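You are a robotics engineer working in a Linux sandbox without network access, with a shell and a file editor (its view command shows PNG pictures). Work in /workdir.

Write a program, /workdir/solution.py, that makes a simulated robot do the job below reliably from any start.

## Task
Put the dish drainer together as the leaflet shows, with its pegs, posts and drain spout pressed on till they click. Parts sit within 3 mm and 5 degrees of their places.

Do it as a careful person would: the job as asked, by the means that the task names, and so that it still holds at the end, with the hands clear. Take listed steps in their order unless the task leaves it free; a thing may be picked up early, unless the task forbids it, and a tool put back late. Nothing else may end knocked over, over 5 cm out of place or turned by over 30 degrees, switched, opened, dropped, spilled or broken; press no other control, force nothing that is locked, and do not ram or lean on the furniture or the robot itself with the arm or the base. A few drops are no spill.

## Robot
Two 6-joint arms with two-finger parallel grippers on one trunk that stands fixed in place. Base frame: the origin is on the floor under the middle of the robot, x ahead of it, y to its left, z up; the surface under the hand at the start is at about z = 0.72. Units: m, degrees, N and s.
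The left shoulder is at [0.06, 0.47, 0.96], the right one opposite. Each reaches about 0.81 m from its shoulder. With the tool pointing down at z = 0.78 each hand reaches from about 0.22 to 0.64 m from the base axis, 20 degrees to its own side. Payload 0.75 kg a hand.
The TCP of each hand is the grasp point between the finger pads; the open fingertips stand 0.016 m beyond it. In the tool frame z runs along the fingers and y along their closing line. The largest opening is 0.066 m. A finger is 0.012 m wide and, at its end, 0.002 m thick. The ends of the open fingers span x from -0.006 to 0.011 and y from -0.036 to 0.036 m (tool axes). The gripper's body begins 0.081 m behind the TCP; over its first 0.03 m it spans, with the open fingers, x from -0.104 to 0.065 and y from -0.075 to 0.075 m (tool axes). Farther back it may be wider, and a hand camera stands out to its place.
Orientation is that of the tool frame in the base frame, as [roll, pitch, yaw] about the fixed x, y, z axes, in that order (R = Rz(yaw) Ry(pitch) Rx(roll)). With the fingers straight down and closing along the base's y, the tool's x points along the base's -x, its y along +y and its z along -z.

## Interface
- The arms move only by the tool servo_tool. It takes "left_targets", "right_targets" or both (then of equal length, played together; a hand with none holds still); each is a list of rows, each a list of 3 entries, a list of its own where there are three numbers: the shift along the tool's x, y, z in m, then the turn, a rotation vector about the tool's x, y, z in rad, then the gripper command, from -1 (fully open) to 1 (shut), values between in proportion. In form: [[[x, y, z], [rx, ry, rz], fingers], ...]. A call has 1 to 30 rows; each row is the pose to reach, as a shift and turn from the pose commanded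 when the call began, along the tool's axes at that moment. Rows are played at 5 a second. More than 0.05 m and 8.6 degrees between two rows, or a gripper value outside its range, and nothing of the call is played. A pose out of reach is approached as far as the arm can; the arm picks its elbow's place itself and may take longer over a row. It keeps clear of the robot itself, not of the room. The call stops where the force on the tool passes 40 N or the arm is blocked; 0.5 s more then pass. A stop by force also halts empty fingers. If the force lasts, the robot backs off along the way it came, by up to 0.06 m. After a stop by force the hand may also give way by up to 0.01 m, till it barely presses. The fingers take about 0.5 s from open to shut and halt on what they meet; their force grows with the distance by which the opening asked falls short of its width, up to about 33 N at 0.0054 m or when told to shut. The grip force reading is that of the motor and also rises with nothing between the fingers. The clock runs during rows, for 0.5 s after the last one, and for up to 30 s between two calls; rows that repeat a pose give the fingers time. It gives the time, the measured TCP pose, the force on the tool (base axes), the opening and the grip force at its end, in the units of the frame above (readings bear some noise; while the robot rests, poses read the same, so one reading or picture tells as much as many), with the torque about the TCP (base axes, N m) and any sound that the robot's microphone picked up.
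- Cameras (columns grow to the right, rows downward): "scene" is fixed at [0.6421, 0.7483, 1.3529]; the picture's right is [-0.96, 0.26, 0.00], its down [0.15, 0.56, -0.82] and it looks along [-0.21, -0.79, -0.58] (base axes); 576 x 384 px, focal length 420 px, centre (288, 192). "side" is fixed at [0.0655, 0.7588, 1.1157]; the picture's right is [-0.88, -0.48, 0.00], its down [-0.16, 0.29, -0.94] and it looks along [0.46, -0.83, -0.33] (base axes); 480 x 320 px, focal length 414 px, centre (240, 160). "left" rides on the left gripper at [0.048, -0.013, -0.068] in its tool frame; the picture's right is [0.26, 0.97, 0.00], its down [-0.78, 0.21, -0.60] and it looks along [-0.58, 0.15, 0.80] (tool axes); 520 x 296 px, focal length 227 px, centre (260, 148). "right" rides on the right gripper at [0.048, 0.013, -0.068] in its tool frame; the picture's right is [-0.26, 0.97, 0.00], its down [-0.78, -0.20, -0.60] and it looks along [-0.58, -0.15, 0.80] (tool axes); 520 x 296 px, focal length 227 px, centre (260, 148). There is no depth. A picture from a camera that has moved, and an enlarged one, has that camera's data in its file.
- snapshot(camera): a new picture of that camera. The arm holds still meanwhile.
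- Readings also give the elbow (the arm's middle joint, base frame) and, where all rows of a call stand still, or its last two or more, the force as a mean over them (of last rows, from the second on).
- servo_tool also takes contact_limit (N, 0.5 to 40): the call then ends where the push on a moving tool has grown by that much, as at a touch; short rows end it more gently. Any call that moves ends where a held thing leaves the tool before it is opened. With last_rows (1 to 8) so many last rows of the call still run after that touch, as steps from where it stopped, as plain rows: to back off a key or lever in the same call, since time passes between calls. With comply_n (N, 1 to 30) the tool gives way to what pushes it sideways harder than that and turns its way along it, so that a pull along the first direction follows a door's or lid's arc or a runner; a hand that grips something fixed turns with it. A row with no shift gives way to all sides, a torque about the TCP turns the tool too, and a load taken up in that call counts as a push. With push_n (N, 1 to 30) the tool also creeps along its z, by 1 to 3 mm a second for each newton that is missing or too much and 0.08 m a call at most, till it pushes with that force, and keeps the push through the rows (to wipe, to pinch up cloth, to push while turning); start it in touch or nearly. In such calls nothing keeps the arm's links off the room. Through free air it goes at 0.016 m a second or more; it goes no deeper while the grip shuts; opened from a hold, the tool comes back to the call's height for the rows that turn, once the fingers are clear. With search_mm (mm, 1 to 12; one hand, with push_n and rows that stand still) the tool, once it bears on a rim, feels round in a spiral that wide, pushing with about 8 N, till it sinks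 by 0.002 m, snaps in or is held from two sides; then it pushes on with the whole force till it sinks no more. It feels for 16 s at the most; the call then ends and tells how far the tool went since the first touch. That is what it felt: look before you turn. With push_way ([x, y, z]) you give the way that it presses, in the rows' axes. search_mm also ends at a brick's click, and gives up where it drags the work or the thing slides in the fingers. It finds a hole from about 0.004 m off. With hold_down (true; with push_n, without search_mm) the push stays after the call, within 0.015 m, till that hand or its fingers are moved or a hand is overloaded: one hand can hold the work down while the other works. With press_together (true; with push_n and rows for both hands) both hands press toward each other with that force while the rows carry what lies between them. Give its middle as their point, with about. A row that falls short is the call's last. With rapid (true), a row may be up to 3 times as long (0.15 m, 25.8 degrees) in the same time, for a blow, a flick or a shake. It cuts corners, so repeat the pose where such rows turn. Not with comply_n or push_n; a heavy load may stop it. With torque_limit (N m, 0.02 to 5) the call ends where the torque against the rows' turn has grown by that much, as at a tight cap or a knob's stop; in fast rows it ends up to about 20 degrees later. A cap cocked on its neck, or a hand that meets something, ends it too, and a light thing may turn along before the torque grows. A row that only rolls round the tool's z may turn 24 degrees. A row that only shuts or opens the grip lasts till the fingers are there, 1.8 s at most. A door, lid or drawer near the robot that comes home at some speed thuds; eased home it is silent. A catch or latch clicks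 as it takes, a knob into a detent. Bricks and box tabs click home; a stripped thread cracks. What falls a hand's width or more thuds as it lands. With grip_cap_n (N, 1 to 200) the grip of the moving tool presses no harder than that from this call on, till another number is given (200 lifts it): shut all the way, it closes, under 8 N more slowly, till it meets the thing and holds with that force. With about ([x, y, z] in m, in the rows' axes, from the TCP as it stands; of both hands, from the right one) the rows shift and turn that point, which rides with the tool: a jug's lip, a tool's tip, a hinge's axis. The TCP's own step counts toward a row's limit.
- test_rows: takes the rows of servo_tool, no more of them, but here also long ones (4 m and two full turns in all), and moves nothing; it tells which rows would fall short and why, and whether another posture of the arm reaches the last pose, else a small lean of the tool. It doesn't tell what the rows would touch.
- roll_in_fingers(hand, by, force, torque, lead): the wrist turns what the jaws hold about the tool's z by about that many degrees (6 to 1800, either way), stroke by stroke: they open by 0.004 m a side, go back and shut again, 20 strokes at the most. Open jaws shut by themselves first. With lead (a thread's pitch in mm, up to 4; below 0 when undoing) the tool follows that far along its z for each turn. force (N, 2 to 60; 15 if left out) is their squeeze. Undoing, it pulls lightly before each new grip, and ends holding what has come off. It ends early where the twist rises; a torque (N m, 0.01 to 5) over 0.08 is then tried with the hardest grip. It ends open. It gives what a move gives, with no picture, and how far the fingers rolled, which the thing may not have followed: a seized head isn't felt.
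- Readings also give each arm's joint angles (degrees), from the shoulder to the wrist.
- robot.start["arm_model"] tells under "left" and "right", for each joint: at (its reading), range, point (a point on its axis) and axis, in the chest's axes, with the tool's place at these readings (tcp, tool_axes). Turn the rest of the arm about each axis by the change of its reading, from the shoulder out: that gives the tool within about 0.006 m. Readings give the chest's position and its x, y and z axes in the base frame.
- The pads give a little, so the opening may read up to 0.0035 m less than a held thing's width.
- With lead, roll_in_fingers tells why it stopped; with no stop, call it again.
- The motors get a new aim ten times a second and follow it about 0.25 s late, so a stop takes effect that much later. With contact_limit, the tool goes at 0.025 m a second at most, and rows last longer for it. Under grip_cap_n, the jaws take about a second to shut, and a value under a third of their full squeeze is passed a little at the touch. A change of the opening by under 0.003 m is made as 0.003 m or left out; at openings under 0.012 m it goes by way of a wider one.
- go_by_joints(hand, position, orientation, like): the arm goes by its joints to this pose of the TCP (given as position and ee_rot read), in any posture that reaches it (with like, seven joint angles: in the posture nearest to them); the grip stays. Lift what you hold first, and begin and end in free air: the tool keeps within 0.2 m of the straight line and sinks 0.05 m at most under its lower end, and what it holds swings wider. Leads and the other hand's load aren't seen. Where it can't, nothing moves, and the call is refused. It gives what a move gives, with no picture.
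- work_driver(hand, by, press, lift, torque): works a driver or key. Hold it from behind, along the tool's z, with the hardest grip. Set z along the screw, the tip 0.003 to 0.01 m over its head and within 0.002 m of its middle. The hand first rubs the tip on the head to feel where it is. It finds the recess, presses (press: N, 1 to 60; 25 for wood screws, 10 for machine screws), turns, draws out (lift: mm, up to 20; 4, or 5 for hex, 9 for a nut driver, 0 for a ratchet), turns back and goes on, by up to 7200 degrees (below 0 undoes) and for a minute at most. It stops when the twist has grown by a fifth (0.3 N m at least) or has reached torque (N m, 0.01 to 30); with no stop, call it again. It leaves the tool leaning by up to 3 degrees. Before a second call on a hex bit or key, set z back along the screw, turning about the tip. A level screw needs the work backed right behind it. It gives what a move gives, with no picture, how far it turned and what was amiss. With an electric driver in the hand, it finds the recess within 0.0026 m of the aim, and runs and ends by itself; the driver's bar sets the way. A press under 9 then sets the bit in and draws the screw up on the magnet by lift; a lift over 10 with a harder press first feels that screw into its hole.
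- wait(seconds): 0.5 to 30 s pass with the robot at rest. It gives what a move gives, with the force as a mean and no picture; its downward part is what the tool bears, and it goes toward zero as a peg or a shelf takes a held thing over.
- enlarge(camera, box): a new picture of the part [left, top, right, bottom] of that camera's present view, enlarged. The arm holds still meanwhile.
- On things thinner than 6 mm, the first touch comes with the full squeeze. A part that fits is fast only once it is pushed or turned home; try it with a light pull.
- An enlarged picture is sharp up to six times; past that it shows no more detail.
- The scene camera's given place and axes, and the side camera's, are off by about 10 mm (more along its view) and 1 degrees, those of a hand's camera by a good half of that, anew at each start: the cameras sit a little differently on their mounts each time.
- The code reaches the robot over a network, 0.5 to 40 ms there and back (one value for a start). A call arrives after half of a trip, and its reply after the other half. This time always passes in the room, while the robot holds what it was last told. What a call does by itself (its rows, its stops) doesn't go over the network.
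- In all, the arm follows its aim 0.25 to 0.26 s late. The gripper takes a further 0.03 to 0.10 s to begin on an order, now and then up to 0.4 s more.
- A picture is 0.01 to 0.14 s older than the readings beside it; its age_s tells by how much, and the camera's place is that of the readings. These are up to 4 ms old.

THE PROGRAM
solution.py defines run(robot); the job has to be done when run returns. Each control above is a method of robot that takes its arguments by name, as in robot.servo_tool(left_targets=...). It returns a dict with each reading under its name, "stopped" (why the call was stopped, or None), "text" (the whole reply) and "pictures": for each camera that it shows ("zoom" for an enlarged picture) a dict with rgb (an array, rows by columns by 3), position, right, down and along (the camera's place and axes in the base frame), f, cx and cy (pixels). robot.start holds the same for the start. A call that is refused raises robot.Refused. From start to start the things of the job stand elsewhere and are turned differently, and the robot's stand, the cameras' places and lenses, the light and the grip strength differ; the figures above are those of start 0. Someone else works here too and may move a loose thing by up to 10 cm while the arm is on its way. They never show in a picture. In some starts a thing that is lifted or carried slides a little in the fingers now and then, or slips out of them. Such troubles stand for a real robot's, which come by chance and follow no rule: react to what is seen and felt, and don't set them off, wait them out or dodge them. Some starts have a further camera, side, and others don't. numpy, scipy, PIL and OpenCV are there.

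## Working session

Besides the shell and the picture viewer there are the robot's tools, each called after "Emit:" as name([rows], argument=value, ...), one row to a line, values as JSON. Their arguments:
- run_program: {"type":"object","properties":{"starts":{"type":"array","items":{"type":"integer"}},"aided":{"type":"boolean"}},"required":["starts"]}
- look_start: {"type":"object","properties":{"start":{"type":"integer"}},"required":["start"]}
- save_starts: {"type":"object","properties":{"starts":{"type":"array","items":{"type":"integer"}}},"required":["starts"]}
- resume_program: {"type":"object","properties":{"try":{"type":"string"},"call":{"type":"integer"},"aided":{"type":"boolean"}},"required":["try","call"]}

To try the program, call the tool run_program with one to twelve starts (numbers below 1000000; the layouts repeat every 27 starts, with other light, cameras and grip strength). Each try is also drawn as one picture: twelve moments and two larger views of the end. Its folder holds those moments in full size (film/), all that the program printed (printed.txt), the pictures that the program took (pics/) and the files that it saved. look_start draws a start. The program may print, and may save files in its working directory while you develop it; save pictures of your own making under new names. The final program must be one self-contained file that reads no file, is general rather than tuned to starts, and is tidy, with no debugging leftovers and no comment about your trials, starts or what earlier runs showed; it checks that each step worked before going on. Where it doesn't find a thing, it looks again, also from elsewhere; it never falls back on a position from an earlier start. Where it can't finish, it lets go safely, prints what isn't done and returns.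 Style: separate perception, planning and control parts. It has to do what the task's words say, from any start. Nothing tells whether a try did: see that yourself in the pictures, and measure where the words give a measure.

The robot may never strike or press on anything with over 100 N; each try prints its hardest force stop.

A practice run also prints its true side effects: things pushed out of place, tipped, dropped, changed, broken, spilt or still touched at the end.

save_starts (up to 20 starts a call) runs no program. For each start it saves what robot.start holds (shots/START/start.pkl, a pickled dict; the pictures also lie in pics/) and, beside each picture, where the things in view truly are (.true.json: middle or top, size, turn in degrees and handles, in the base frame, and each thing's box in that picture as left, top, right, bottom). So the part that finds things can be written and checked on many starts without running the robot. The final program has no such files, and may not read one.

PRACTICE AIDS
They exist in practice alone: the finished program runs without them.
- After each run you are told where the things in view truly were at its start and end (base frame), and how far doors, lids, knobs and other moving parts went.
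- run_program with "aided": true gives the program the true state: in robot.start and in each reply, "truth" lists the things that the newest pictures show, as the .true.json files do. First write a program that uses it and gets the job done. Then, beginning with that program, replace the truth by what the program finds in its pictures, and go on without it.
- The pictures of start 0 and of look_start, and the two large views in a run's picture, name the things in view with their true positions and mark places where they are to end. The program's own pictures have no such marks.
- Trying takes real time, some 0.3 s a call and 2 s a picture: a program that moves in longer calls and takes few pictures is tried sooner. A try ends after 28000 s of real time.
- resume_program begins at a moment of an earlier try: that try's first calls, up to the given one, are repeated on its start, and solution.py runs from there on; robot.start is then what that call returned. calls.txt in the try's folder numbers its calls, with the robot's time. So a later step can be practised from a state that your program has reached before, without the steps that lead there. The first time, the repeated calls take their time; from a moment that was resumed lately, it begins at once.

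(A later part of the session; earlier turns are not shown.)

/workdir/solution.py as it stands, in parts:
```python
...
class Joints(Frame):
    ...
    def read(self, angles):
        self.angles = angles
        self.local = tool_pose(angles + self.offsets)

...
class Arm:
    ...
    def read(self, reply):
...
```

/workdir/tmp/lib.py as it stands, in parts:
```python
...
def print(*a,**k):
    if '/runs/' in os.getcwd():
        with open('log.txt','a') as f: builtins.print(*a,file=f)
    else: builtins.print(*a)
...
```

```bash
cd /workdir; df -h /workdir /tmp | cat; df -i /workdir | cat; free -m; du -sh runs tmp shots 2>/dev/null; ls -d runs/05* 2>/dev/null | head -3; ls runs/050_start1028 2>/dev/null | head; python3 -m py_compile solution.py && echo compiles; ps aux --sort=-%cpu | head -4 | cut -c1-150
```

```text
Filesystem      Size  Used Avail Use% Mounted on
/dev/vda        252G   40G   42G  49% /
/dev/vda        252G   40G   42G  49% /
Filesystem       Inodes  IUsed    IFree IUse% Mounted on
/dev/vda       16777216 313756 16463460    2% /
               total        used        free      shared  buff/cache   available
Mem:            3984         384        3346          13         504        3600
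Swap:              0           0           0
38G	runs
53M	tmp
83M	shots
runs/050_start1028
runs/050_start1458
runs/050_start1490
ck_0hoop_191.pkl
ck_1hoop_271.pkl
ck_2hoop_359.pkl
ck_3hoop_459.pkl
ck_3hoop_564.pkl
ck_4peg_604.pkl
ck_5peg_689.pkl
log.txt
look000.jpg
look000.pkl
compiles
USER       PID %CPU %MEM    VSZ   RSS TTY      STAT START   TIME COMMAND
root     14794  0.9  0.0      0     0 ?        I    07:43   1:11 [kdamond.0]
root         1  0.7  0.3  67500 14828 ?        S<Ll  2026  12:56 /process_api --firecracker-init --addr 0.0.0.0:2024 --max-ws-buffer-size 32768 --bloc
```

```bash
cd /workdir && for d in runs/050_*; do echo "$d $(date -r $d/log.txt +%T) $(tail -1 $d/log.txt | cut -c1-70)"; done; dmesg 2>/dev/null | tail -5 | cut -c1-200; grep -v "WAIT\| aim \|sink\|peck\|seen\|sunk\|press" runs/050_start1028/log.txt | sed -n '/===== hoop/,$p' | cut -c1-150 | head -30
```

```text
runs/050_start1028 09:46:10 [525s L83] ===== peg 0 r tilt 0 roll -0 q [13, 37, 84, -2, 58, 13] at 
runs/050_start1458 09:46:17 [520s L97] ===== peg 0 r tilt 0 roll -0 q [6, 35, 88, 0, 55, 5] at [0,
runs/050_start1490 09:46:45 [562s L94] sink 2 G 33.0 w 14.6 F [-1.  0.  7.] off [ 1.26 -0.68  8.73
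runs/050_start1519 09:45:51 [501s L82] ===== peg 0 r tilt 0 roll -0 q [11, 39, 80, 2, 64, 12] at [
runs/050_start1551 09:46:43 [628s L97] DONE peg [-0.02 -0.06  0.75] [ 0.29 -0.31 -0.06] 
runs/050_start1581 09:46:39 [506s L79] seen G 33.2 w 14.8 F [10. 13. -2.] off [ 0.01 -1.05 13.99] 
runs/050_start1610 09:46:45 [586s L108] ===== cup 11 l tilt 30 roll -0 q [-24, 51, 76, 31, 29, 132
runs/050_start1639 09:46:41 [561s L93] ===== peg 0 r tilt 0 roll -0 q [1, 29, 100, -3, 52, -4] at 
runs/050_start1667 09:46:43 [552s L95] DONE peg [-0.15 -0.    0.48] [0.21 0.38 0.16] 
runs/050_start1696 09:46:45 [574s L102] press 8.5 0.2 [0.2 4.3 0.8] G 27.2 w 14.8 F [5. 6. 4.] off
runs/050_start1725 09:46:45 [595s L100] seen G 30.8 w 14.5 F [0. 0. 4.] off [-1.08  1.06 14.71] [ 
runs/050_start1732 09:45:55 [524s L84] ===== peg 0 r tilt 0 roll -0 q [6, 29, 99, 1, 53, 8] at [0,
[137s L8] ===== hoop 1 l tilt 28 roll -20 q [-16, 29, 100, -31, 28, 1] at [0, 0, 88] -> l tilt 28 roll -20 q [-49, 54, 51, 1, 47, -57]
[207s L18] DONE hoop [-0.42  0.1  -0.18] [ 0.11  0.03 -0.13] 
[207s L20] ===== hoop 0 l tilt 22 roll -20 q [-18, 35, 89, -26, 43, -6] at [0, 0, 88] -> l tilt 22 roll -20 q [-44, 52, 52, -11, 54, -44]
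[269s L32] DONE hoop [ 0.22  0.28 -0.01] [ 0.12  0.01 -0.06] 
[269s L33] ===== hoop 0 l tilt 14 roll -10 q [-25, 38, 80, -9, 48, -24] at [0, 0, 88] -> l tilt 14 roll -10 q [-45, 52, 51, -3, 63, -47]
[340s L47] DONE hoop [ 0.24  0.1  -0.18] [-0.14 -0.09  0.04] 
[340s L48] ===== hoop 0 l tilt 10 roll -0 q [-32, 43, 70, 3, 58, 144] at [0, 0, 88] -> l tilt 10 roll 0 q [-45, 52, 52, 5, 70, 131]
[414s L60] NOT YET hoop [ 0.19  0.38 -0.07] [ 4.63 -0.01 -0.04] 
[448s L67] DONE hoop [-0.07 -0.58 -0.16] [-0.   -0.11 -0.08] 
[448s L68] ===== peg 0 r tilt 10 roll 0 q [15, 39, 81, 10, 60, -96] at [0, 0, 70] -> r tilt 10 roll -0 q [40, 56, 47, 0, 67, -6]
   TEXT ['heard: snap']
[525s L82] DONE peg [-0.05 -0.02  0.76] [ 0.73 -0.06 -0.1 ] 
[525s L83] ===== peg 0 r tilt 0 roll -0 q [13, 37, 84, -2, 58, 13] at [0, 0, 70] -> r tilt 0 roll -0 q [45, 49, 59, -1, 71, 45]
```

```bash
cd /workdir && find runs/0[0-3]* -maxdepth 1 \( -name 'look*.jpg' -o -name 'look*.pkl' -o -name 'miss*.jpg' \) -delete; du -sh runs; python3 -c "
print([(s,s%27) for s in (1757,1782,1814,1843,1875,1905,1934,1963,1991,2020)])"
```

```text
35G	runs
[(1757, 2), (1782, 0), (1814, 5), (1843, 7), (1875, 12), (1905, 15), (1934, 17), (1963, 19), (1991, 20), (2020, 22)]
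```

Emit:
run_program(starts=[1757,1782,1814,1843,1875,1905,1934,1963,1991,2020])

```text
start 1757: the program ran to its end; ended at 1524 s after 1821 calls; force stops 0; side effects: none; picture: runs/051_start1757/film.png
truly, at the start (base frame, m): plate hoop middle [0.54, 0.28, 0.775], turned -90.0 degrees; plate hoop middle [0.54, 0.248, 0.775], turned -90.0 degrees; plate hoop middle [0.54, 0.216, 0.775], turned -90.0 degrees; plate hoop middle [0.54, 0.184, 0.775], turned -90.0 degrees; cutlery cup middle [0.441, 0.163, 0.757], turned 2.0 degrees; orange divider middle [0.4, 0.28, 0.774], turned -90.0 degrees; side rail middle [0.324, -0.107, 0.726], turned -93.0 degrees; side rail middle [0.655, 0.108, 0.726], turned -91.0 degrees; yellow tumbler peg middle [0.534, -0.318, 0.778], turned -90.0 degrees; yellow tumbler peg middle [0.534, -0.37, 0.778], turned -90.0 degrees; yellow tumbler peg middle [0.534, -0.422, 0.778], turned -90.0 degrees; white corner post middle [0.586, -0.292, 0.772], turned -90.0 degrees; white corner post middle [0.586, -0.344, 0.772], turned -90.0 degrees; white corner post middle [0.586, -0.396, 0.772], turned -90.0 degrees; white corner post middle [0.586, -0.448, 0.772], turned -90.0 degrees; grey drain spout middle [0.411, -0.327, 0.73], turned -149.0 degrees
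truly, at the end (base frame, m): plate hoop middle [0.491, -0.036, 0.783], turned -89.0 degrees; plate hoop middle [0.491, -0.003, 0.783], turned -89.0 degrees; plate hoop middle [0.491, 0.027, 0.783], turned -90.0 degrees; plate hoop middle [0.491, 0.06, 0.783], turned -89.0 degrees; cutlery cup middle [0.526, -0.159, 0.773], turned -90.0 degrees; orange divider middle [0.526, -0.159, 0.786], turned -90.0 degrees; side rail middle [0.581, -0.049, 0.831], turned 90.0 degrees; side rail middle [0.4, -0.05, 0.831], turned -90.0 degrees; yellow tumbler peg middle [0.531, -0.083, 0.791], turned -59.0 degrees; yellow tumbler peg middle [0.451, -0.084, 0.791], turned -75.0 degrees; yellow tumbler peg middle [0.452, -0.158, 0.791], turned -15.0 degrees; white corner post middle [0.58, 0.096, 0.798], turned -59.0 degrees; white corner post middle [0.4, 0.095, 0.798], turned -162.0 degrees; white corner post middle [0.582, -0.194, 0.798], turned 165.0 degrees; white corner post middle [0.402, -0.195, 0.798], turned -98.0 degrees; grey drain spout middle [0.448, -0.239, 0.743], turned -180.0 degrees

start 1782: the program ran to its end; ended at 1772 s after 2158 calls; force stops 0; side effects: none; picture: runs/051_start1782/film.png
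truly, at the start (base frame, m): plate hoop middle [0.54, 0.28, 0.775], turned -90.0 degrees; plate hoop middle [0.54, 0.248, 0.775], turned -90.0 degrees; plate hoop middle [0.54, 0.216, 0.775], turned -90.0 degrees; plate hoop middle [0.54, 0.184, 0.775], turned -90.0 degrees; cutlery cup middle [0.423, 0.39, 0.757], turned 16.0 degrees; orange divider middle [0.4, 0.28, 0.774], turned -90.0 degrees; side rail middle [0.341, -0.214, 0.726], turned -87.0 degrees; side rail middle [0.637, -0.077, 0.726], turned -93.0 degrees; yellow tumbler peg middle [0.534, -0.318, 0.778], turned -90.0 degrees; yellow tumbler peg middle [0.534, -0.37, 0.778], turned -90.0 degrees; yellow tumbler peg middle [0.534, -0.422, 0.778], turned -90.0 degrees; white corner post middle [0.586, -0.292, 0.772], turned -90.0 degrees; white corner post middle [0.586, -0.344, 0.772], turned -90.0 degrees; white corner post middle [0.586, -0.396, 0.772], turned -90.0 degrees; white corner post middle [0.586, -0.448, 0.772], turned -90.0 degrees; grey drain spout middle [0.469, -0.248, 0.73], turned -5.0 degrees
truly, at the end (base frame, m): plate hoop middle [0.492, -0.035, 0.783], turned -89.0 degrees; plate hoop middle [0.492, -0.003, 0.783], turned -89.0 degrees; plate hoop middle [0.491, 0.029, 0.783], turned -89.0 degrees; plate hoop middle [0.492, 0.061, 0.783], turned -89.0 degrees; cutlery cup middle [0.528, -0.158, 0.773], turned -89.0 degrees; orange divider middle [0.528, -0.158, 0.786], turned -89.0 degrees; side rail middle [0.582, -0.048, 0.831], turned 91.0 degrees; side rail middle [0.402, -0.049, 0.831], turned -89.0 degrees; yellow tumbler peg middle [0.533, -0.082, 0.791], turned -148.0 degrees; yellow tumbler peg middle [0.453, -0.083, 0.791], turned 1.0 degrees; yellow tumbler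 peg middle [0.454, -0.157, 0.791], turned -134.0 degrees; white corner post middle [0.401, 0.095, 0.798], turned -162.0 degrees; white corner post middle [0.584, -0.193, 0.798], turned -134.0 degrees; white corner post middle [0.404, -0.195, 0.798], turned -29.0 degrees; white corner post middle [0.581, 0.097, 0.798], turned -6.0 degrees; grey drain spout middle [0.449, -0.238, 0.743], turned -179.0 degrees

start 1814: the program ran to its end; ended at 1426 s after 1673 calls; force stops 0; side effects: none; picture: runs/051_start1814/film.png
truly, at the start (base frame, m): plate hoop middle [0.49, 0.38, 0.775], turned -90.0 degrees; plate hoop middle [0.49, 0.348, 0.775], turned -90.0 degrees; plate hoop middle [0.49, 0.316, 0.775], turned -90.0 degrees; plate hoop middle [0.49, 0.284, 0.775], turned -90.0 degrees; cutlery cup middle [0.473, 0.445, 0.757], turned 92.0 degrees; orange divider middle [0.35, 0.38, 0.774], turned -90.0 degrees; side rail middle [0.294, 0.123, 0.726], turned -88.0 degrees; side rail middle [0.613, 0.048, 0.726], turned -83.0 degrees; yellow tumbler peg middle [0.484, -0.218, 0.778], turned -90.0 degrees; yellow tumbler peg middle [0.484, -0.27, 0.778], turned -90.0 degrees; yellow tumbler peg middle [0.484, -0.322, 0.778], turned -90.0 degrees; white corner post middle [0.536, -0.192, 0.772], turned -90.0 degrees; white corner post middle [0.536, -0.244, 0.772], turned -90.0 degrees; white corner post middle [0.536, -0.296, 0.772], turned -90.0 degrees; white corner post middle [0.536, -0.348, 0.772], turned -90.0 degrees; grey drain spout middle [0.472, -0.15, 0.73], turned -167.0 degrees
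truly, at the end (base frame, m): plate hoop middle [0.44, 0.16, 0.783], turned 90.0 degrees; plate hoop middle [0.441, 0.128, 0.783], turned -90.0 degrees; plate hoop middle [0.44, 0.096, 0.783], turned -90.0 degrees; plate hoop middle [0.44, 0.064, 0.783], turned 90.0 degrees; cutlery cup middle [0.474, -0.061, 0.773], turned -90.0 degrees; orange divider middle [0.475, -0.061, 0.786], turned 90.0 degrees; side rail middle [0.53, 0.05, 0.831], turned 90.0 degrees; side rail middle [0.35, 0.05, 0.831], turned -90.0 degrees; yellow tumbler peg middle [0.48, 0.016, 0.791], turned -105.0 degrees; yellow tumbler peg middle [0.4, 0.016, 0.791], turned -90.0 degrees; yellow tumbler peg middle [0.4, -0.058, 0.791], turned 179.0 degrees; white corner post middle [0.53, 0.195, 0.798], turned 0.0 degrees; white corner post middle [0.35, 0.195, 0.798], turned -93.0 degrees; white corner post middle [0.53, -0.095, 0.798], turned -150.0 degrees; white corner post middle [0.35, -0.095, 0.798], turned 179.0 degrees; grey drain spout middle [0.395, -0.139, 0.743], turned 180.0 degrees

start 1843: the program ran to its end; ended at 1573 s after 1894 calls; force stops 0; side effects: none; picture: runs/051_start1843/film.png
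truly, at the start (base frame, m): plate hoop middle [0.54, 0.28, 0.775], turned -90.0 degrees; plate hoop middle [0.54, 0.248, 0.775], turned -90.0 degrees; plate hoop middle [0.54, 0.216, 0.775], turned -90.0 degrees; plate hoop middle [0.54, 0.184, 0.775], turned -90.0 degrees; cutlery cup middle [0.429, 0.166, 0.757], turned -76.0 degrees; orange divider middle [0.4, 0.28, 0.774], turned -90.0 degrees; side rail middle [0.334, 0.02, 0.726], turned -92.0 degrees; side rail middle [0.655, 0.166, 0.726], turned 101.0 degrees; yellow tumbler peg middle [0.534, -0.318, 0.778], turned -90.0 degrees; yellow tumbler peg middle [0.534, -0.37, 0.778], turned -90.0 degrees; yellow tumbler peg middle [0.534, -0.422, 0.778], turned -90.0 degrees; white corner post middle [0.586, -0.292, 0.772], turned -90.0 degrees; white corner post middle [0.586, -0.344, 0.772], turned -90.0 degrees; white corner post middle [0.586, -0.396, 0.772], turned -90.0 degrees; white corner post middle [0.586, -0.448, 0.772], turned -90.0 degrees; grey drain spout middle [0.441, -0.263, 0.73], turned -114.0 degrees
truly, at the end (base frame, m): plate hoop middle [0.489, -0.034, 0.783], turned -91.0 degrees; plate hoop middle [0.49, -0.002, 0.783], turned -91.0 degrees; plate hoop middle [0.49, 0.03, 0.783], turned -90.0 degrees; plate hoop middle [0.49, 0.062, 0.783], turned -90.0 degrees; cutlery cup middle [0.523, -0.158, 0.773], turned -90.0 degrees; orange divider middle [0.524, -0.157, 0.786], turned -90.0 degrees; side rail middle [0.579, -0.049, 0.831], turned -90.0 degrees; side rail middle [0.4, -0.048, 0.831], turned 90.0 degrees; yellow tumbler peg middle [0.529, -0.082, 0.791], turned 166.0 degrees; yellow tumbler peg middle [0.449, -0.082, 0.791], turned -135.0 degrees; yellow tumbler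 peg middle [0.449, -0.156, 0.791], turned 75.0 degrees; white corner post middle [0.58, 0.096, 0.798], turned -93.0 degrees; white corner post middle [0.4, 0.098, 0.798], turned -134.0 degrees; white corner post middle [0.579, -0.194, 0.798], turned 166.0 degrees; white corner post middle [0.399, -0.192, 0.798], turned 91.0 degrees; grey drain spout middle [0.443, -0.237, 0.743], turned 180.0 degrees

start 1875: the program ran to its end; ended at 1410 s after 1750 calls; force stops 0; side effects: none; picture: runs/051_start1875/film.png
truly, at the start (base frame, m): plate hoop middle [0.49, 0.38, 0.775], turned -90.0 degrees; plate hoop middle [0.49, 0.348, 0.775], turned -90.0 degrees; plate hoop middle [0.49, 0.316, 0.775], turned -90.0 degrees; plate hoop middle [0.49, 0.284, 0.775], turned -90.0 degrees; cutlery cup middle [0.352, 0.475, 0.757], turned -86.0 degrees; orange divider middle [0.35, 0.38, 0.774], turned -90.0 degrees; side rail middle [0.294, 0.05, 0.726], turned -84.0 degrees; side rail middle [0.591, 0.042, 0.726], turned -97.0 degrees; yellow tumbler peg middle [0.484, -0.218, 0.778], turned -90.0 degrees; yellow tumbler peg middle [0.484, -0.27, 0.778], turned -90.0 degrees; yellow tumbler peg middle [0.484, -0.322, 0.778], turned -90.0 degrees; white corner post middle [0.536, -0.192, 0.772], turned -90.0 degrees; white corner post middle [0.536, -0.244, 0.772], turned -90.0 degrees; white corner post middle [0.536, -0.296, 0.772], turned -90.0 degrees; white corner post middle [0.536, -0.348, 0.772], turned -90.0 degrees; grey drain spout middle [0.347, -0.185, 0.73], turned -101.0 degrees
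truly, at the end (base frame, m): plate hoop middle [0.441, 0.164, 0.783], turned -91.0 degrees; plate hoop middle [0.441, 0.131, 0.783], turned -91.0 degrees; plate hoop middle [0.441, 0.099, 0.783], turned -91.0 degrees; plate hoop middle [0.44, 0.067, 0.783], turned -91.0 degrees; cutlery cup middle [0.473, -0.057, 0.773], turned -91.0 degrees; orange divider middle [0.473, -0.057, 0.786], turned -91.0 degrees; side rail middle [0.53, 0.052, 0.831], turned -90.0 degrees; side rail middle [0.351, 0.054, 0.831], turned -91.0 degrees; yellow tumbler peg middle [0.48, 0.019, 0.791], turned -150.0 degrees; yellow tumbler peg middle [0.4, 0.02, 0.791], turned -119.0 degrees; yellow tumbler peg middle [0.399, -0.054, 0.791], turned -166.0 degrees; white corner post middle [0.532, 0.198, 0.798], turned 1.0 degrees; white corner post middle [0.352, 0.2, 0.798], turned -92.0 degrees; white corner post middle [0.528, -0.092, 0.798], turned 166.0 degrees; white corner post middle [0.348, -0.09, 0.798], turned -136.0 degrees; grey drain spout middle [0.393, -0.135, 0.743], turned -1.0 degrees

start 1905: the program ran to its end; ended at 1500 s after 1824 calls; force stops 0; side effects: none; picture: runs/051_start1905/film.png
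truly, at the start (base frame, m): plate hoop middle [0.49, 0.38, 0.775], turned -90.0 degrees; plate hoop middle [0.49, 0.348, 0.775], turned -90.0 degrees; plate hoop middle [0.49, 0.316, 0.775], turned -90.0 degrees; plate hoop middle [0.49, 0.284, 0.775], turned -90.0 degrees; cutlery cup middle [0.423, 0.448, 0.757], turned -80.0 degrees; orange divider middle [0.35, 0.38, 0.774], turned -90.0 degrees; side rail middle [0.295, 0.064, 0.726], turned -91.0 degrees; side rail middle [0.597, -0.012, 0.726], turned -90.0 degrees; yellow tumbler peg middle [0.484, -0.218, 0.778], turned -90.0 degrees; yellow tumbler peg middle [0.484, -0.27, 0.778], turned -90.0 degrees; yellow tumbler peg middle [0.484, -0.322, 0.778], turned -90.0 degrees; white corner post middle [0.536, -0.192, 0.772], turned -90.0 degrees; white corner post middle [0.536, -0.244, 0.772], turned -90.0 degrees; white corner post middle [0.536, -0.296, 0.772], turned -90.0 degrees; white corner post middle [0.536, -0.348, 0.772], turned -90.0 degrees; grey drain spout middle [0.408, -0.224, 0.73], turned -2.0 degrees
truly, at the end (base frame, m): plate hoop middle [0.44, 0.162, 0.783], turned -90.0 degrees; plate hoop middle [0.44, 0.128, 0.783], turned -90.0 degrees; plate hoop middle [0.439, 0.098, 0.783], turned -90.0 degrees; plate hoop middle [0.439, 0.065, 0.783], turned 90.0 degrees; cutlery cup middle [0.473, -0.059, 0.773], turned -90.0 degrees; orange divider middle [0.472, -0.06, 0.786], turned -90.0 degrees; side rail middle [0.529, 0.052, 0.831], turned 90.0 degrees; side rail middle [0.349, 0.053, 0.831], turned -90.0 degrees; yellow tumbler peg middle [0.479, 0.018, 0.791], turned 45.0 degrees; yellow tumbler peg middle [0.399, 0.018, 0.791], turned 180.0 degrees; yellow tumbler peg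 middle [0.399, -0.056, 0.791], turned -15.0 degrees; white corner post middle [0.53, 0.196, 0.798], turned -76.0 degrees; white corner post middle [0.35, 0.197, 0.798], turned -31.0 degrees; white corner post middle [0.529, -0.094, 0.798], turned 150.0 degrees; white corner post middle [0.349, -0.093, 0.798], turned -61.0 degrees; grey drain spout middle [0.393, -0.137, 0.743], turned 180.0 degrees

start 1934: the program ran to its end; ended at 1542 s after 1912 calls; force stops 0; side effects: none; picture: runs/051_start1934/film.png
truly, at the start (base frame, m): plate hoop middle [0.54, 0.28, 0.775], turned -90.0 degrees; plate hoop middle [0.54, 0.248, 0.775], turned -90.0 degrees; plate hoop middle [0.54, 0.216, 0.775], turned -90.0 degrees; plate hoop middle [0.54, 0.184, 0.775], turned -90.0 degrees; cutlery cup middle [0.644, 0.281, 0.757], turned -177.0 degrees; orange divider middle [0.4, 0.28, 0.774], turned -90.0 degrees; side rail middle [0.34, -0.054, 0.726], turned -95.0 degrees; side rail middle [0.645, -0.133, 0.726], turned -90.0 degrees; yellow tumbler peg middle [0.534, -0.318, 0.778], turned -90.0 degrees; yellow tumbler peg middle [0.534, -0.37, 0.778], turned -90.0 degrees; yellow tumbler peg middle [0.534, -0.422, 0.778], turned -90.0 degrees; white corner post middle [0.586, -0.292, 0.772], turned -90.0 degrees; white corner post middle [0.586, -0.344, 0.772], turned -90.0 degrees; white corner post middle [0.586, -0.396, 0.772], turned -90.0 degrees; white corner post middle [0.586, -0.448, 0.772], turned -90.0 degrees; grey drain spout middle [0.346, -0.323, 0.73], turned 7.0 degrees
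truly, at the end (base frame, m): plate hoop middle [0.49, -0.035, 0.783], turned -90.0 degrees; plate hoop middle [0.49, -0.003, 0.783], turned -90.0 degrees; plate hoop middle [0.49, 0.029, 0.783], turned -90.0 degrees; plate hoop middle [0.489, 0.062, 0.783], turned -90.0 degrees; cutlery cup middle [0.524, -0.158, 0.773], turned 90.0 degrees; orange divider middle [0.524, -0.158, 0.786], turned -90.0 degrees; side rail middle [0.579, -0.049, 0.831], turned -90.0 degrees; side rail middle [0.4, -0.047, 0.831], turned -90.0 degrees; yellow tumbler peg middle [0.53, -0.082, 0.791], turned -179.0 degrees; yellow tumbler peg middle [0.45, -0.082, 0.792], turned -30.0 degrees; yellow tumbler peg middle [0.45, -0.156, 0.791], turned -30.0 degrees; white corner post middle [0.4, 0.097, 0.798], turned -164.0 degrees; white corner post middle [0.58, 0.097, 0.798], turned -88.0 degrees; white corner post middle [0.58, -0.193, 0.798], turned -166.0 degrees; white corner post middle [0.4, -0.193, 0.798], turned -135.0 degrees; grey drain spout middle [0.445, -0.237, 0.743], turned -180.0 degrees

start 1963: the program ran to its end; ended at 1414 s after 1753 calls; force stops 0; side effects: none; picture: runs/051_start1963/film.png
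truly, at the start (base frame, m): plate hoop middle [0.49, 0.23, 0.775], turned -90.0 degrees; plate hoop middle [0.49, 0.198, 0.775], turned -90.0 degrees; plate hoop middle [0.49, 0.166, 0.775], turned -90.0 degrees; plate hoop middle [0.49, 0.134, 0.775], turned -90.0 degrees; cutlery cup middle [0.372, 0.124, 0.757], turned -88.0 degrees; orange divider middle [0.35, 0.23, 0.774], turned -90.0 degrees; side rail middle [0.275, -0.167, 0.726], turned -92.0 degrees; side rail middle [0.583, -0.119, 0.726], turned -92.0 degrees; yellow tumbler peg middle [0.484, -0.368, 0.778], turned -90.0 degrees; yellow tumbler peg middle [0.484, -0.42, 0.778], turned -90.0 degrees; yellow tumbler peg middle [0.484, -0.472, 0.778], turned -90.0 degrees; white corner post middle [0.536, -0.342, 0.772], turned -90.0 degrees; white corner post middle [0.536, -0.394, 0.772], turned -90.0 degrees; white corner post middle [0.536, -0.446, 0.772], turned -90.0 degrees; white corner post middle [0.536, -0.498, 0.772], turned -90.0 degrees; grey drain spout middle [0.414, -0.443, 0.73], turned 3.0 degrees
truly, at the end (base frame, m): plate hoop middle [0.44, -0.083, 0.783], turned -90.0 degrees; plate hoop middle [0.441, -0.051, 0.783], turned -90.0 degrees; plate hoop middle [0.44, -0.019, 0.783], turned -90.0 degrees; plate hoop middle [0.44, 0.013, 0.783], turned -90.0 degrees; cutlery cup middle [0.476, -0.207, 0.773], turned -90.0 degrees; orange divider middle [0.476, -0.207, 0.786], turned -90.0 degrees; side rail middle [0.53, -0.096, 0.831], turned 90.0 degrees; side rail middle [0.351, -0.098, 0.831], turned -90.0 degrees; yellow tumbler peg middle [0.481, -0.131, 0.791], turned -135.0 degrees; yellow tumbler peg middle [0.401, -0.131, 0.791], turned 1.0 degrees; yellow tumbler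 peg middle [0.401, -0.205, 0.791], turned -90.0 degrees; white corner post middle [0.53, 0.048, 0.798], turned -106.0 degrees; white corner post middle [0.35, 0.047, 0.798], turned -175.0 degrees; white corner post middle [0.531, -0.242, 0.798], turned -150.0 degrees; white corner post middle [0.351, -0.243, 0.798], turned -32.0 degrees; grey drain spout middle [0.397, -0.287, 0.743], turned -180.0 degrees

start 1991: the program ran to its end; ended at 1542 s after 1850 calls; force stops 0; side effects: none; picture: runs/051_start1991/film.png
truly, at the start (base frame, m): plate hoop middle [0.49, 0.33, 0.775], turned -90.0 degrees; plate hoop middle [0.49, 0.298, 0.775], turned -90.0 degrees; plate hoop middle [0.49, 0.266, 0.775], turned -90.0 degrees; plate hoop middle [0.49, 0.234, 0.775], turned -90.0 degrees; cutlery cup middle [0.382, 0.243, 0.757], turned -68.0 degrees; orange divider middle [0.35, 0.33, 0.774], turned -90.0 degrees; side rail middle [0.294, 0.014, 0.726], turned 85.0 degrees; side rail middle [0.577, -0.066, 0.726], turned -92.0 degrees; yellow tumbler peg middle [0.484, -0.268, 0.778], turned -90.0 degrees; yellow tumbler peg middle [0.484, -0.32, 0.778], turned -90.0 degrees; yellow tumbler peg middle [0.484, -0.372, 0.778], turned -90.0 degrees; white corner post middle [0.536, -0.242, 0.772], turned -90.0 degrees; white corner post middle [0.536, -0.294, 0.772], turned -90.0 degrees; white corner post middle [0.536, -0.346, 0.772], turned -90.0 degrees; white corner post middle [0.536, -0.398, 0.772], turned -90.0 degrees; grey drain spout middle [0.704, -0.34, 0.73], turned -44.0 degrees
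truly, at the end (base frame, m): plate hoop middle [0.441, 0.114, 0.783], turned -90.0 degrees; plate hoop middle [0.441, 0.082, 0.783], turned 90.0 degrees; plate hoop middle [0.441, 0.052, 0.783], turned 90.0 degrees; plate hoop middle [0.441, 0.018, 0.783], turned 90.0 degrees; cutlery cup middle [0.475, -0.106, 0.773], turned -90.0 degrees; orange divider middle [0.475, -0.106, 0.786], turned 90.0 degrees; side rail middle [0.531, 0.005, 0.831], turned 90.0 degrees; side rail middle [0.351, 0.004, 0.831], turned -90.0 degrees; yellow tumbler peg middle [0.481, -0.03, 0.791], turned -165.0 degrees; yellow tumbler peg middle [0.401, -0.03, 0.791], turned -105.0 degrees; yellow tumbler peg middle [0.401, -0.104, 0.791], turned -120.0 degrees; white corner post middle [0.531, 0.149, 0.798], turned -75.0 degrees; white corner post middle [0.351, 0.149, 0.798], turned -90.0 degrees; white corner post middle [0.532, -0.141, 0.798], turned -135.0 degrees; white corner post middle [0.352, -0.141, 0.798], turned 30.0 degrees; grey drain spout middle [0.397, -0.185, 0.743], turned -180.0 degrees

start 2020: the program ran to its end; ended at 1454 s after 1818 calls; force stops 0; side effects: none; picture: runs/051_start2020/film.png
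truly, at the start (base frame, m): plate hoop middle [0.49, 0.33, 0.775], turned -90.0 degrees; plate hoop middle [0.49, 0.298, 0.775], turned -90.0 degrees; plate hoop middle [0.49, 0.266, 0.775], turned -90.0 degrees; plate hoop middle [0.49, 0.234, 0.775], turned -90.0 degrees; cutlery cup middle [0.32, 0.221, 0.757], turned -53.0 degrees; orange divider middle [0.35, 0.33, 0.774], turned -90.0 degrees; side rail middle [0.283, 0.006, 0.726], turned -88.0 degrees; side rail middle [0.603, 0.059, 0.726], turned -81.0 degrees; yellow tumbler peg middle [0.484, -0.268, 0.778], turned -90.0 degrees; yellow tumbler peg middle [0.484, -0.32, 0.778], turned -90.0 degrees; yellow tumbler peg middle [0.484, -0.372, 0.778], turned -90.0 degrees; white corner post middle [0.536, -0.242, 0.772], turned -90.0 degrees; white corner post middle [0.536, -0.294, 0.772], turned -90.0 degrees; white corner post middle [0.536, -0.346, 0.772], turned -90.0 degrees; white corner post middle [0.536, -0.398, 0.772], turned -90.0 degrees; grey drain spout middle [0.591, -0.2, 0.73], turned -106.0 degrees
truly, at the end (base frame, m): plate hoop middle [0.453, 0.113, 0.783], turned -93.0 degrees; plate hoop middle [0.452, 0.081, 0.783], turned -93.0 degrees; plate hoop middle [0.45, 0.049, 0.783], turned 87.0 degrees; plate hoop middle [0.448, 0.017, 0.783], turned 87.0 degrees; cutlery cup middle [0.476, -0.108, 0.773], turned -93.0 degrees; orange divider middle [0.476, -0.108, 0.786], turned -93.0 degrees; side rail middle [0.538, -0.002, 0.831], turned -93.0 degrees; side rail middle [0.358, 0.008, 0.831], turned -93.0 degrees; yellow tumbler peg middle [0.486, -0.033, 0.791], turned -106.0 degrees; yellow tumbler peg middle [0.406, -0.028, 0.791], turned -18.0 degrees; yellow tumbler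 peg middle [0.402, -0.102, 0.791], turned 72.0 degrees; white corner post middle [0.546, 0.143, 0.798], turned -125.0 degrees; white corner post middle [0.366, 0.153, 0.798], turned -79.0 degrees; white corner post middle [0.529, -0.147, 0.798], turned -125.0 degrees; white corner post middle [0.35, -0.136, 0.798], turned -118.0 degrees; grey drain spout middle [0.392, -0.183, 0.743], turned 177.0 degrees
```

```bash
cd /workdir; rm -rf tmp/src_051; cp -r src tmp/src_051; grep -H "Trying\|Not done\|pop\|thud\|SEES.*False" runs/051_*/log.txt | cut -c10-170; grep -c "heard: snap" runs/051_*/log.txt | cut -c15- | tr '\n' ' '; echo; grep -H "follow tray" runs/051_*/log.txt runs/047_*/log.txt | cut -c6-100; grep "===== rail" runs/051_start2020/log.txt | cut -c1-170; grep -h "stoop" runs/051_start2020/log.txt
```

```text
start1782/log.txt:Trying again: the cup isn't where it was
start1843/log.txt:Trying again: the rail isn't where it was
start1875/log.txt:Trying again: the cup has slid in the fingers
start1875/log.txt:Trying again: stopped in row 5 (left hand): the held thing left the tool; the commanded pose is now the measured one
start2020/log.txt:Trying again: the rail has slid in the fingers
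1757/log.txt:8 1782/log.txt:8 1814/log.txt:8 1843/log.txt:7 1875/log.txt:8 1905/log.txt:8 1934/log.txt:7 1963/log.txt:8 1991/log.txt:8 2020/log.txt:8 
051_start1875/log.txt:[828s L134] follow tray [0.56, 0.65] True
051_start2020/log.txt:[1280s L247] follow tray [0.19, 0.68] True
047_start1147/log.txt:[915s L155] follow tray [0.37, 0.54] True
047_start1295/log.txt:[819s L157] follow tray [0.32, 0.65] True
047_start1310/log.txt:[902s L147] follow tray [0.16, 0.56] True
[1204s L236] ===== rail 2 r tilt 21 roll 5 q [60, 38, 104, 17, 21, 129] at [45, -1, 13] -> r tilt 21 roll 5 q [39, 56, 44, 11, 65, 123]
[1292s L257] ===== rail 1 r tilt 31 roll 1 q [36, 50, 51, 23, 62, 120] at [46, 0, 11] -> r tilt 38 roll 2 q [34, 50, 62, 34, 49, 109]
[1324s L264] ===== rail 3 l tilt 30 roll -0 q [-22, 60, 60, -31, 50, -98] at [109, 0, 13] -> l tilt 30 roll -0 q [-39, 23, 108, -38, 39, -92]
[1231s L238] stoop 3.0 -> 0.6 G 0.8 w 24.6 F [-2. -6.  8.] sup -1.00 
[1348s L266] stoop 4.6 -> 1.2 G 0.1 w 24.3 F [-11.   6.   9.] sup -1.00 
```

```bash
cd /workdir && for s in 1843 1934; do grep "heard\|DONE p\|DONE s\|NOT YET [ps]\|press" runs/051_start$s/log.txt | awk '/press/{n++; last=$0; next} /heard/{h=1; next} {if(!h) print n" presses; last: "substr(last,1,130)"\n   "substr($0,1,90); n=0; h=0}'; done; awk '/1231s/{f=1} /1324s/{f=0} f' runs/051_start2020/log.txt | grep -v "WAIT\| aim " | cut -c1-135 | head -36
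```

```text
10 presses; last: [549s L100] press 40.0 8.7 [ 0.6 -1.4 -1. ] G 32.6 w 15.4 F [ 2.  1. 29.] off [0.08 0.06 0.56] [ 0.09 -0.1  -0.25] sup 0.81 
   [558s L101] NOT YET peg [-0.29  0.13  0.53] [-0.14  0.15 -0.27] 
10 presses; last: [589s L116] press 40.0 12.4 [ 2.3 -1.2  0.4] G 33.2 w 15.4 F [-2. -2. 29.] off [0.2  0.16 0.03] [ 0.62 -0.71 -0.16] sup 0.81 
   [598s L117] DONE peg [-0.17  0.15  0.67] [ 0.49  0.29 -0.08] 
9 presses; last: [667s L123] press 36.5 0.2 [-0.5  2.   0.2] G 30.5 w 14.7 F [-5. -4. 34.] off [0.02 0.01 0.3 ] [ 0.13 -0.25 -0.06] sup 0.75 
   [676s L124] NOT YET peg [-0.22  0.01  0.16] [ 0.1   0.08 -0.06] 
11 presses; last: [707s L140] press 43.5 8.3 [1.5 0.  0.4] G 29.3 w 15.5 F [-0.  0. 29.] off [-0.24 -0.29  0.69] [-0.28 -0.64  0.06] sup 0.75 
   [716s L141] DONE peg [-0.08 -0.1   0.23] [ 0.1   0.32 -0.02] 
[1231s L238] stoop 3.0 -> 0.6 G 0.8 w 24.6 F [-2. -6.  8.] sup -1.00 
[1236s L239] SLID rail [ 2.35  0.35 -0.41] [-3.7   0.04  0.31] lift
[1253s L241] follow rail [0.29, 0.75] True
[1253s L241] SLID rail [0.98 0.   0.29] [-1.16  4.25 -0.53] approach
[1264s L242] peck G 29.2 w 19.5 F [-4.  0.  2.] off [-0.43 -0.31 17.59] [0.04 0.06 0.04] sup 0.76 
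[1265s L242] peck G 29.1 w 19.5 F [-2. -0.  2.] off [-0.53 -0.05 17.2 ] [0.1  0.06 0.  ] sup 0.76 
[1266s L242] peck G 28.5 w 19.5 F [-4. -1.  6.] off [-0.62  0.17 17.12] [ 0.14  0.08 -0.02] sup 0.76 
[1266s L243] seen G 28.5 w 19.5 F [-4. -1.  6.] off [-0.3  -1.71 16.5 ] [ 0.3  -0.59  1.46] sup 0.73 
[1272s L244] peck G 29.3 w 19.8 F [-8. -5.  1.] off [ 0.03  0.56 19.01] [0.08 0.14 0.03] sup 0.74 
[1273s L244] peck G 29.4 w 19.8 F [-13.  -7.   0.] off [-0.67  1.21 17.3 ] [0.29 0.35 0.11] sup 0.74 
[1273s L245] seen G 29.4 w 19.8 F [-13.  -7.   0.] off [ 0.03  0.34 15.98] [-0.38 -1.34  0.59] sup 0.74 
Trying again: the rail has slid in the fingers
[1280s L247] follow tray [0.19, 0.68] True
[1292s L256] follow rail [0.2, 0.77] True
[1292s L256] SLID rail [ 0.59  0.15 -0.34] [ 0.38  6.79 -0.05] confirm
[1292s L257] ===== rail 1 r tilt 31 roll 1 q [36, 50, 51, 23, 62, 120] at [46, 0, 11] -> r tilt 38 roll 2 q [34, 50, 62, 34, 49, 109]
[1304s L259] follow rail [0.2, 0.76] True
[1304s L259] SLID rail [0.97 0.22 0.21] [-0.3   5.8   2.77] approach
[1310s L260] peck G 28.9 w 19.2 F [-8. -6.  1.] off [ 0.55  0.11 11.2 ] [-0.22 -0.2   0.07] sup 0.71 
[1310s L261] seen G 28.9 w 19.2 F [-8. -6.  1.] off [ 0.49  0.3  11.9 ] [ 0.14  0.59 -0.13] sup 0.68 
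[1312s L261] sink 0 G 29.3 w 19.2 F [-10.  -8.   1.] off [0.2  1.04 7.58] [-0.06  0.28 -0.01] sup 0.68 
[1313s L261] sink 0 G 28.4 w 19.2 F [-1. -1.  2.] off [-0.29  1.18  4.27] [-0.22  0.17  0.06] sup 0.68 
[1313s L261] sink 0 G 29.0 w 19.2 F [ 7.  6. -3.] off [-0.07  0.76  2.96] [-0.04  0.09  0.1 ] sup 0.68 
[1314s L261] sink 0 G 28.7 w 19.2 F [1. 1. 3.] off [0.1  1.16 1.5 ] [0.35 0.06 0.02] sup 0.68 
[1315s L261] sink 0 G 29.1 w 19.2 F [-7. -4.  3.] off [0.3  0.03 0.08] [-0.29 -0.06 -0.1 ] sup 0.68 
[1315s L262] sunk G 29.1 w 19.2 F [-7. -4.  3.] off [0.   0.36 0.27] [ 0.4  -0.05 -0.29] sup 0.74 
```

```bash
cd /workdir && cat build.sh && ./build.sh && wc -l solution.py && python3 -c "
import ast,sys
src=open('solution.py').read()
t=ast.parse(src)
print('ok',len(src))
" && grep -n -i -E "say\(|debug|pickle|open\(|imwrite|MAXT|ONLY|truth|todo|start [0-9]" solution.py | head -40; diff -r src tmp/src_051 && echo same
```

```text
#!/bin/bash
# build.sh [experiment [python line]]  -> solution.py ; always refreshes tmp/lib.py
cd /workdir; export LC_ALL=C; cat src/*.py exp/dev.py > tmp/lib.py
if [ -n "$1" ]; then cat tmp/lib.py exp/$1.py > solution.py; echo "$2" >> solution.py; else cat src/*.py | grep -v '^ *say(' > solution.py; fi
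python3 -m py_compile solution.py
2400 solution.py
ok 117275
198:        """Only what lies within a radius of a point."""
1196:        if thing.kind == "cup":  # Only the ribs inside tell its sides apart.
1744:        """Homes in on a pose. Goes down only a little at a time, and stays above whatever the hand comes to bear on."""
same
```

```bash
cd /workdir && python3 - <<'E'
import ast,re,collections
src=open('solution.py').read()
t=ast.parse(src)
defs=[]
for n in ast.walk(t):
    if isinstance(n,(ast.FunctionDef,ast.ClassDef)): defs.append(n.name)
for n in t.body:
    if isinstance(n,ast.Assign):
        for tg in n.targets:
            for m in ast.walk(tg):
                if isinstance(m,ast.Name): defs.append(m.id)
    if isinstance(n,(ast.Import,ast.ImportFrom)):
        for a in n.names: defs.append(a.asname or a.name)
for d in sorted(set(defs)):
    if len(re.findall(r'\b'+re.escape(d)+r'\b',src))<2 and not d.startswith('__'): print('unused',d)
# unused locals
for f in ast.walk(t):
    if isinstance(f,ast.FunctionDef):
        st=collections.Counter();ld=collections.Counter()
        for m in ast.walk(f):
            if isinstance(m,ast.Name):
                (st if isinstance(m.ctx,ast.Store) else ld)[m.id]+=1
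        for k in st:
            if not ld[k] and k!='_': print('unused local',f.name,k)
        for a in f.args.args:
            if a.arg not in ld and a.arg not in('self','cls'): print('unused arg',f.name,a.arg)
# attributes stored never loaded
st=set();ld=set()
for m in ast.walk(t):
    if isinstance(m,ast.Attribute):
        (st if isinstance(m.ctx,ast.Store) else ld).add(m.attr)
print('attrs',st-ld)
print(max(len(l) for l in src.splitlines()))
E
python3 -m pyflakes solution.py 2>&1 | head; sed -n 1,60p solution.py
```

```text
attrs set()
134
python3.13: No module named pyflakes
"""Puts the dish drainer together in the leaflet's order: hoops, pegs, cup, divider, spout, posts and rails.

Perception fits edge models of the kit and the fingers to the pictures, and so estimates where the things are
together with the errors of the arms and cameras. Planning picks grasps, handovers, viewpoints and routes from that
estimate. Control guides each part into its seat while the other hand watches, presses it on till it clicks where it
has to, and looks at the result before it goes on.
"""

import collections
import contextlib
import functools
import itertools
import math
import re

import cv2
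import numpy as np
from scipy import ndimage
from scipy.spatial import ConvexHull
from scipy.spatial.distance import cdist
from scipy.spatial.transform import Rotation

# =============================================================================
# Geometry: poses are 4 x 4 matrices, lengths are in metres, angles in radians.
# =============================================================================

MM = 1e-3
DEG = math.pi / 180
X, Y, Z = np.eye(3)


def unit(v):
    v = np.asarray(v, float)
    return v / np.maximum(np.linalg.norm(v, axis=-1, keepdims=True), 1e-12)


def norm(v):
    return float(np.linalg.norm(v))


def wrap(angle, period=2 * math.pi):
    return (angle + period / 2) % period - period / 2


def rot(vector):
    """The rotation matrix of a rotation vector."""
    return cv2.Rodrigues(np.asarray(vector, float))[0]


def rotvec(matrix):
    return Rotation.from_matrix(matrix[:3, :3]).as_rotvec()


def pose(position=(0, 0, 0), rotation=None):
    T = np.eye(4)
    T[:3, 3] = position
    if rotation is not None:
        T[:3, :3] = rotation
    return T
```

```bash
cd /workdir && grep -n '#' solution.py | head -120
```

```text
23:# =============================================================================
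24:# Geometry: poses are 4 x 4 matrices, lengths are in metres, angles in radians.
25:# =============================================================================
113:# =============================================================================
114:# Arm kinematics, in the frame of the arm's shoulder.
115:# =============================================================================
161:# =============================================================================
162:# Shapes: convex solids (what hides and what collides) and edges (what shows).
163:# =============================================================================
307:# =============================================================================
308:# Models of the kit, its holders and the robot. A part goes home along its own -z.
309:# =============================================================================
516:# What is on the table, with the parts that each holder carries.
522:# Which of a part's own directions may point up when it lies loose, the likeliest first.
527:# =============================================================================
528:# Perception, 1: one Gaussian belief over the errors of arms, cameras and things.
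529:# =============================================================================
657:# =============================================================================
658:# Perception, 2: matching the edges of the models with those in the pictures.
659:# =============================================================================
662:DIM = 58  # Below this brightness a pixel may be black, whatever its hue.
663:GLOSS = 6  # For so many pixels from its edge a glossy thing may mirror its surroundings.
674:# How well the paint of a model (row) goes with the paint that a pixel seems to have (column).
676:    # blank teal yellow orange wood white metal grey black
738:            return  # From afar, any small dark thing within the doubt would pass for a fingertip.
841:# =============================================================================
842:# Perception, 3: searching the pictures for things whose place isn't known.
843:# =============================================================================
848:ROW_PITCH = spread((45, 45, 0), 0)  # A row of like features also fits when it is shifted by so much.
917:        depth[np.isin(paint, [*shape.solids.paints, PAPER])] = 0  # Look-alikes and the leaflet's drawings don't count.
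969:# =============================================================================
970:# Perception, 4: the arms as they truly stand, and looking at things.
971:# =============================================================================
1020:        # The tool's pose is told more finely than the joints are.
1193:        if finds and freedom is FREE and thing.parent is self.table and thing.kind in SIDES_UP:  # It may well lie flat there.
1196:        if thing.kind == "cup":  # Only the ribs inside tell its sides apart.
1230:# =============================================================================
1231:# Planning, 1: how each kind of part may be held, and where it belongs.
1232:# =============================================================================
1297:# The leaflet's steps: the kind of part, what it goes onto, and its seats there.
1307:# =============================================================================
1308:# Planning, 2: grasps, handovers, places to watch from, and routes.
1309:# =============================================================================
1321:BEARABLE = 8  # Beyond this cost it may pay to pass a part to the other hand.
1386:        # The robot keeps the hand off its own platform by where it reads it to be.
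1646:# =============================================================================
1647:# Control, 1: driving an arm whose joints sag and stick.
1648:# =============================================================================
1681:            commands = np.r_[commands, commands[-1:], commands[-1:]]  # Time to come to rest.
1769:# =============================================================================
1770:# Control, 2: taking a part, passing it on and setting it into its seat.
1771:# =============================================================================
1884:        if part.kind == "rail":  # Grasped askew, it may turn flat against the pads.
2085:            if self.part.kind == "hoop":  # Let go under any strain, it tips over on its small feet.
2096:# =============================================================================
2097:# Control, 3: looking round the table, and the job step by step.
2098:# =============================================================================
```

```bash
cd /workdir && cp solution.py tmp/final_052.py && md5sum solution.py && ls runs | sed 's/.*start//' | sort -n | uniq | tail -5; df -h /workdir | tail -1
```

```text
1db487d969f8fbf5da185da501ac1d02  solution.py
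1905
1934
1963
1991
2020
/dev/vda        252G   40G   42G  49% /
```

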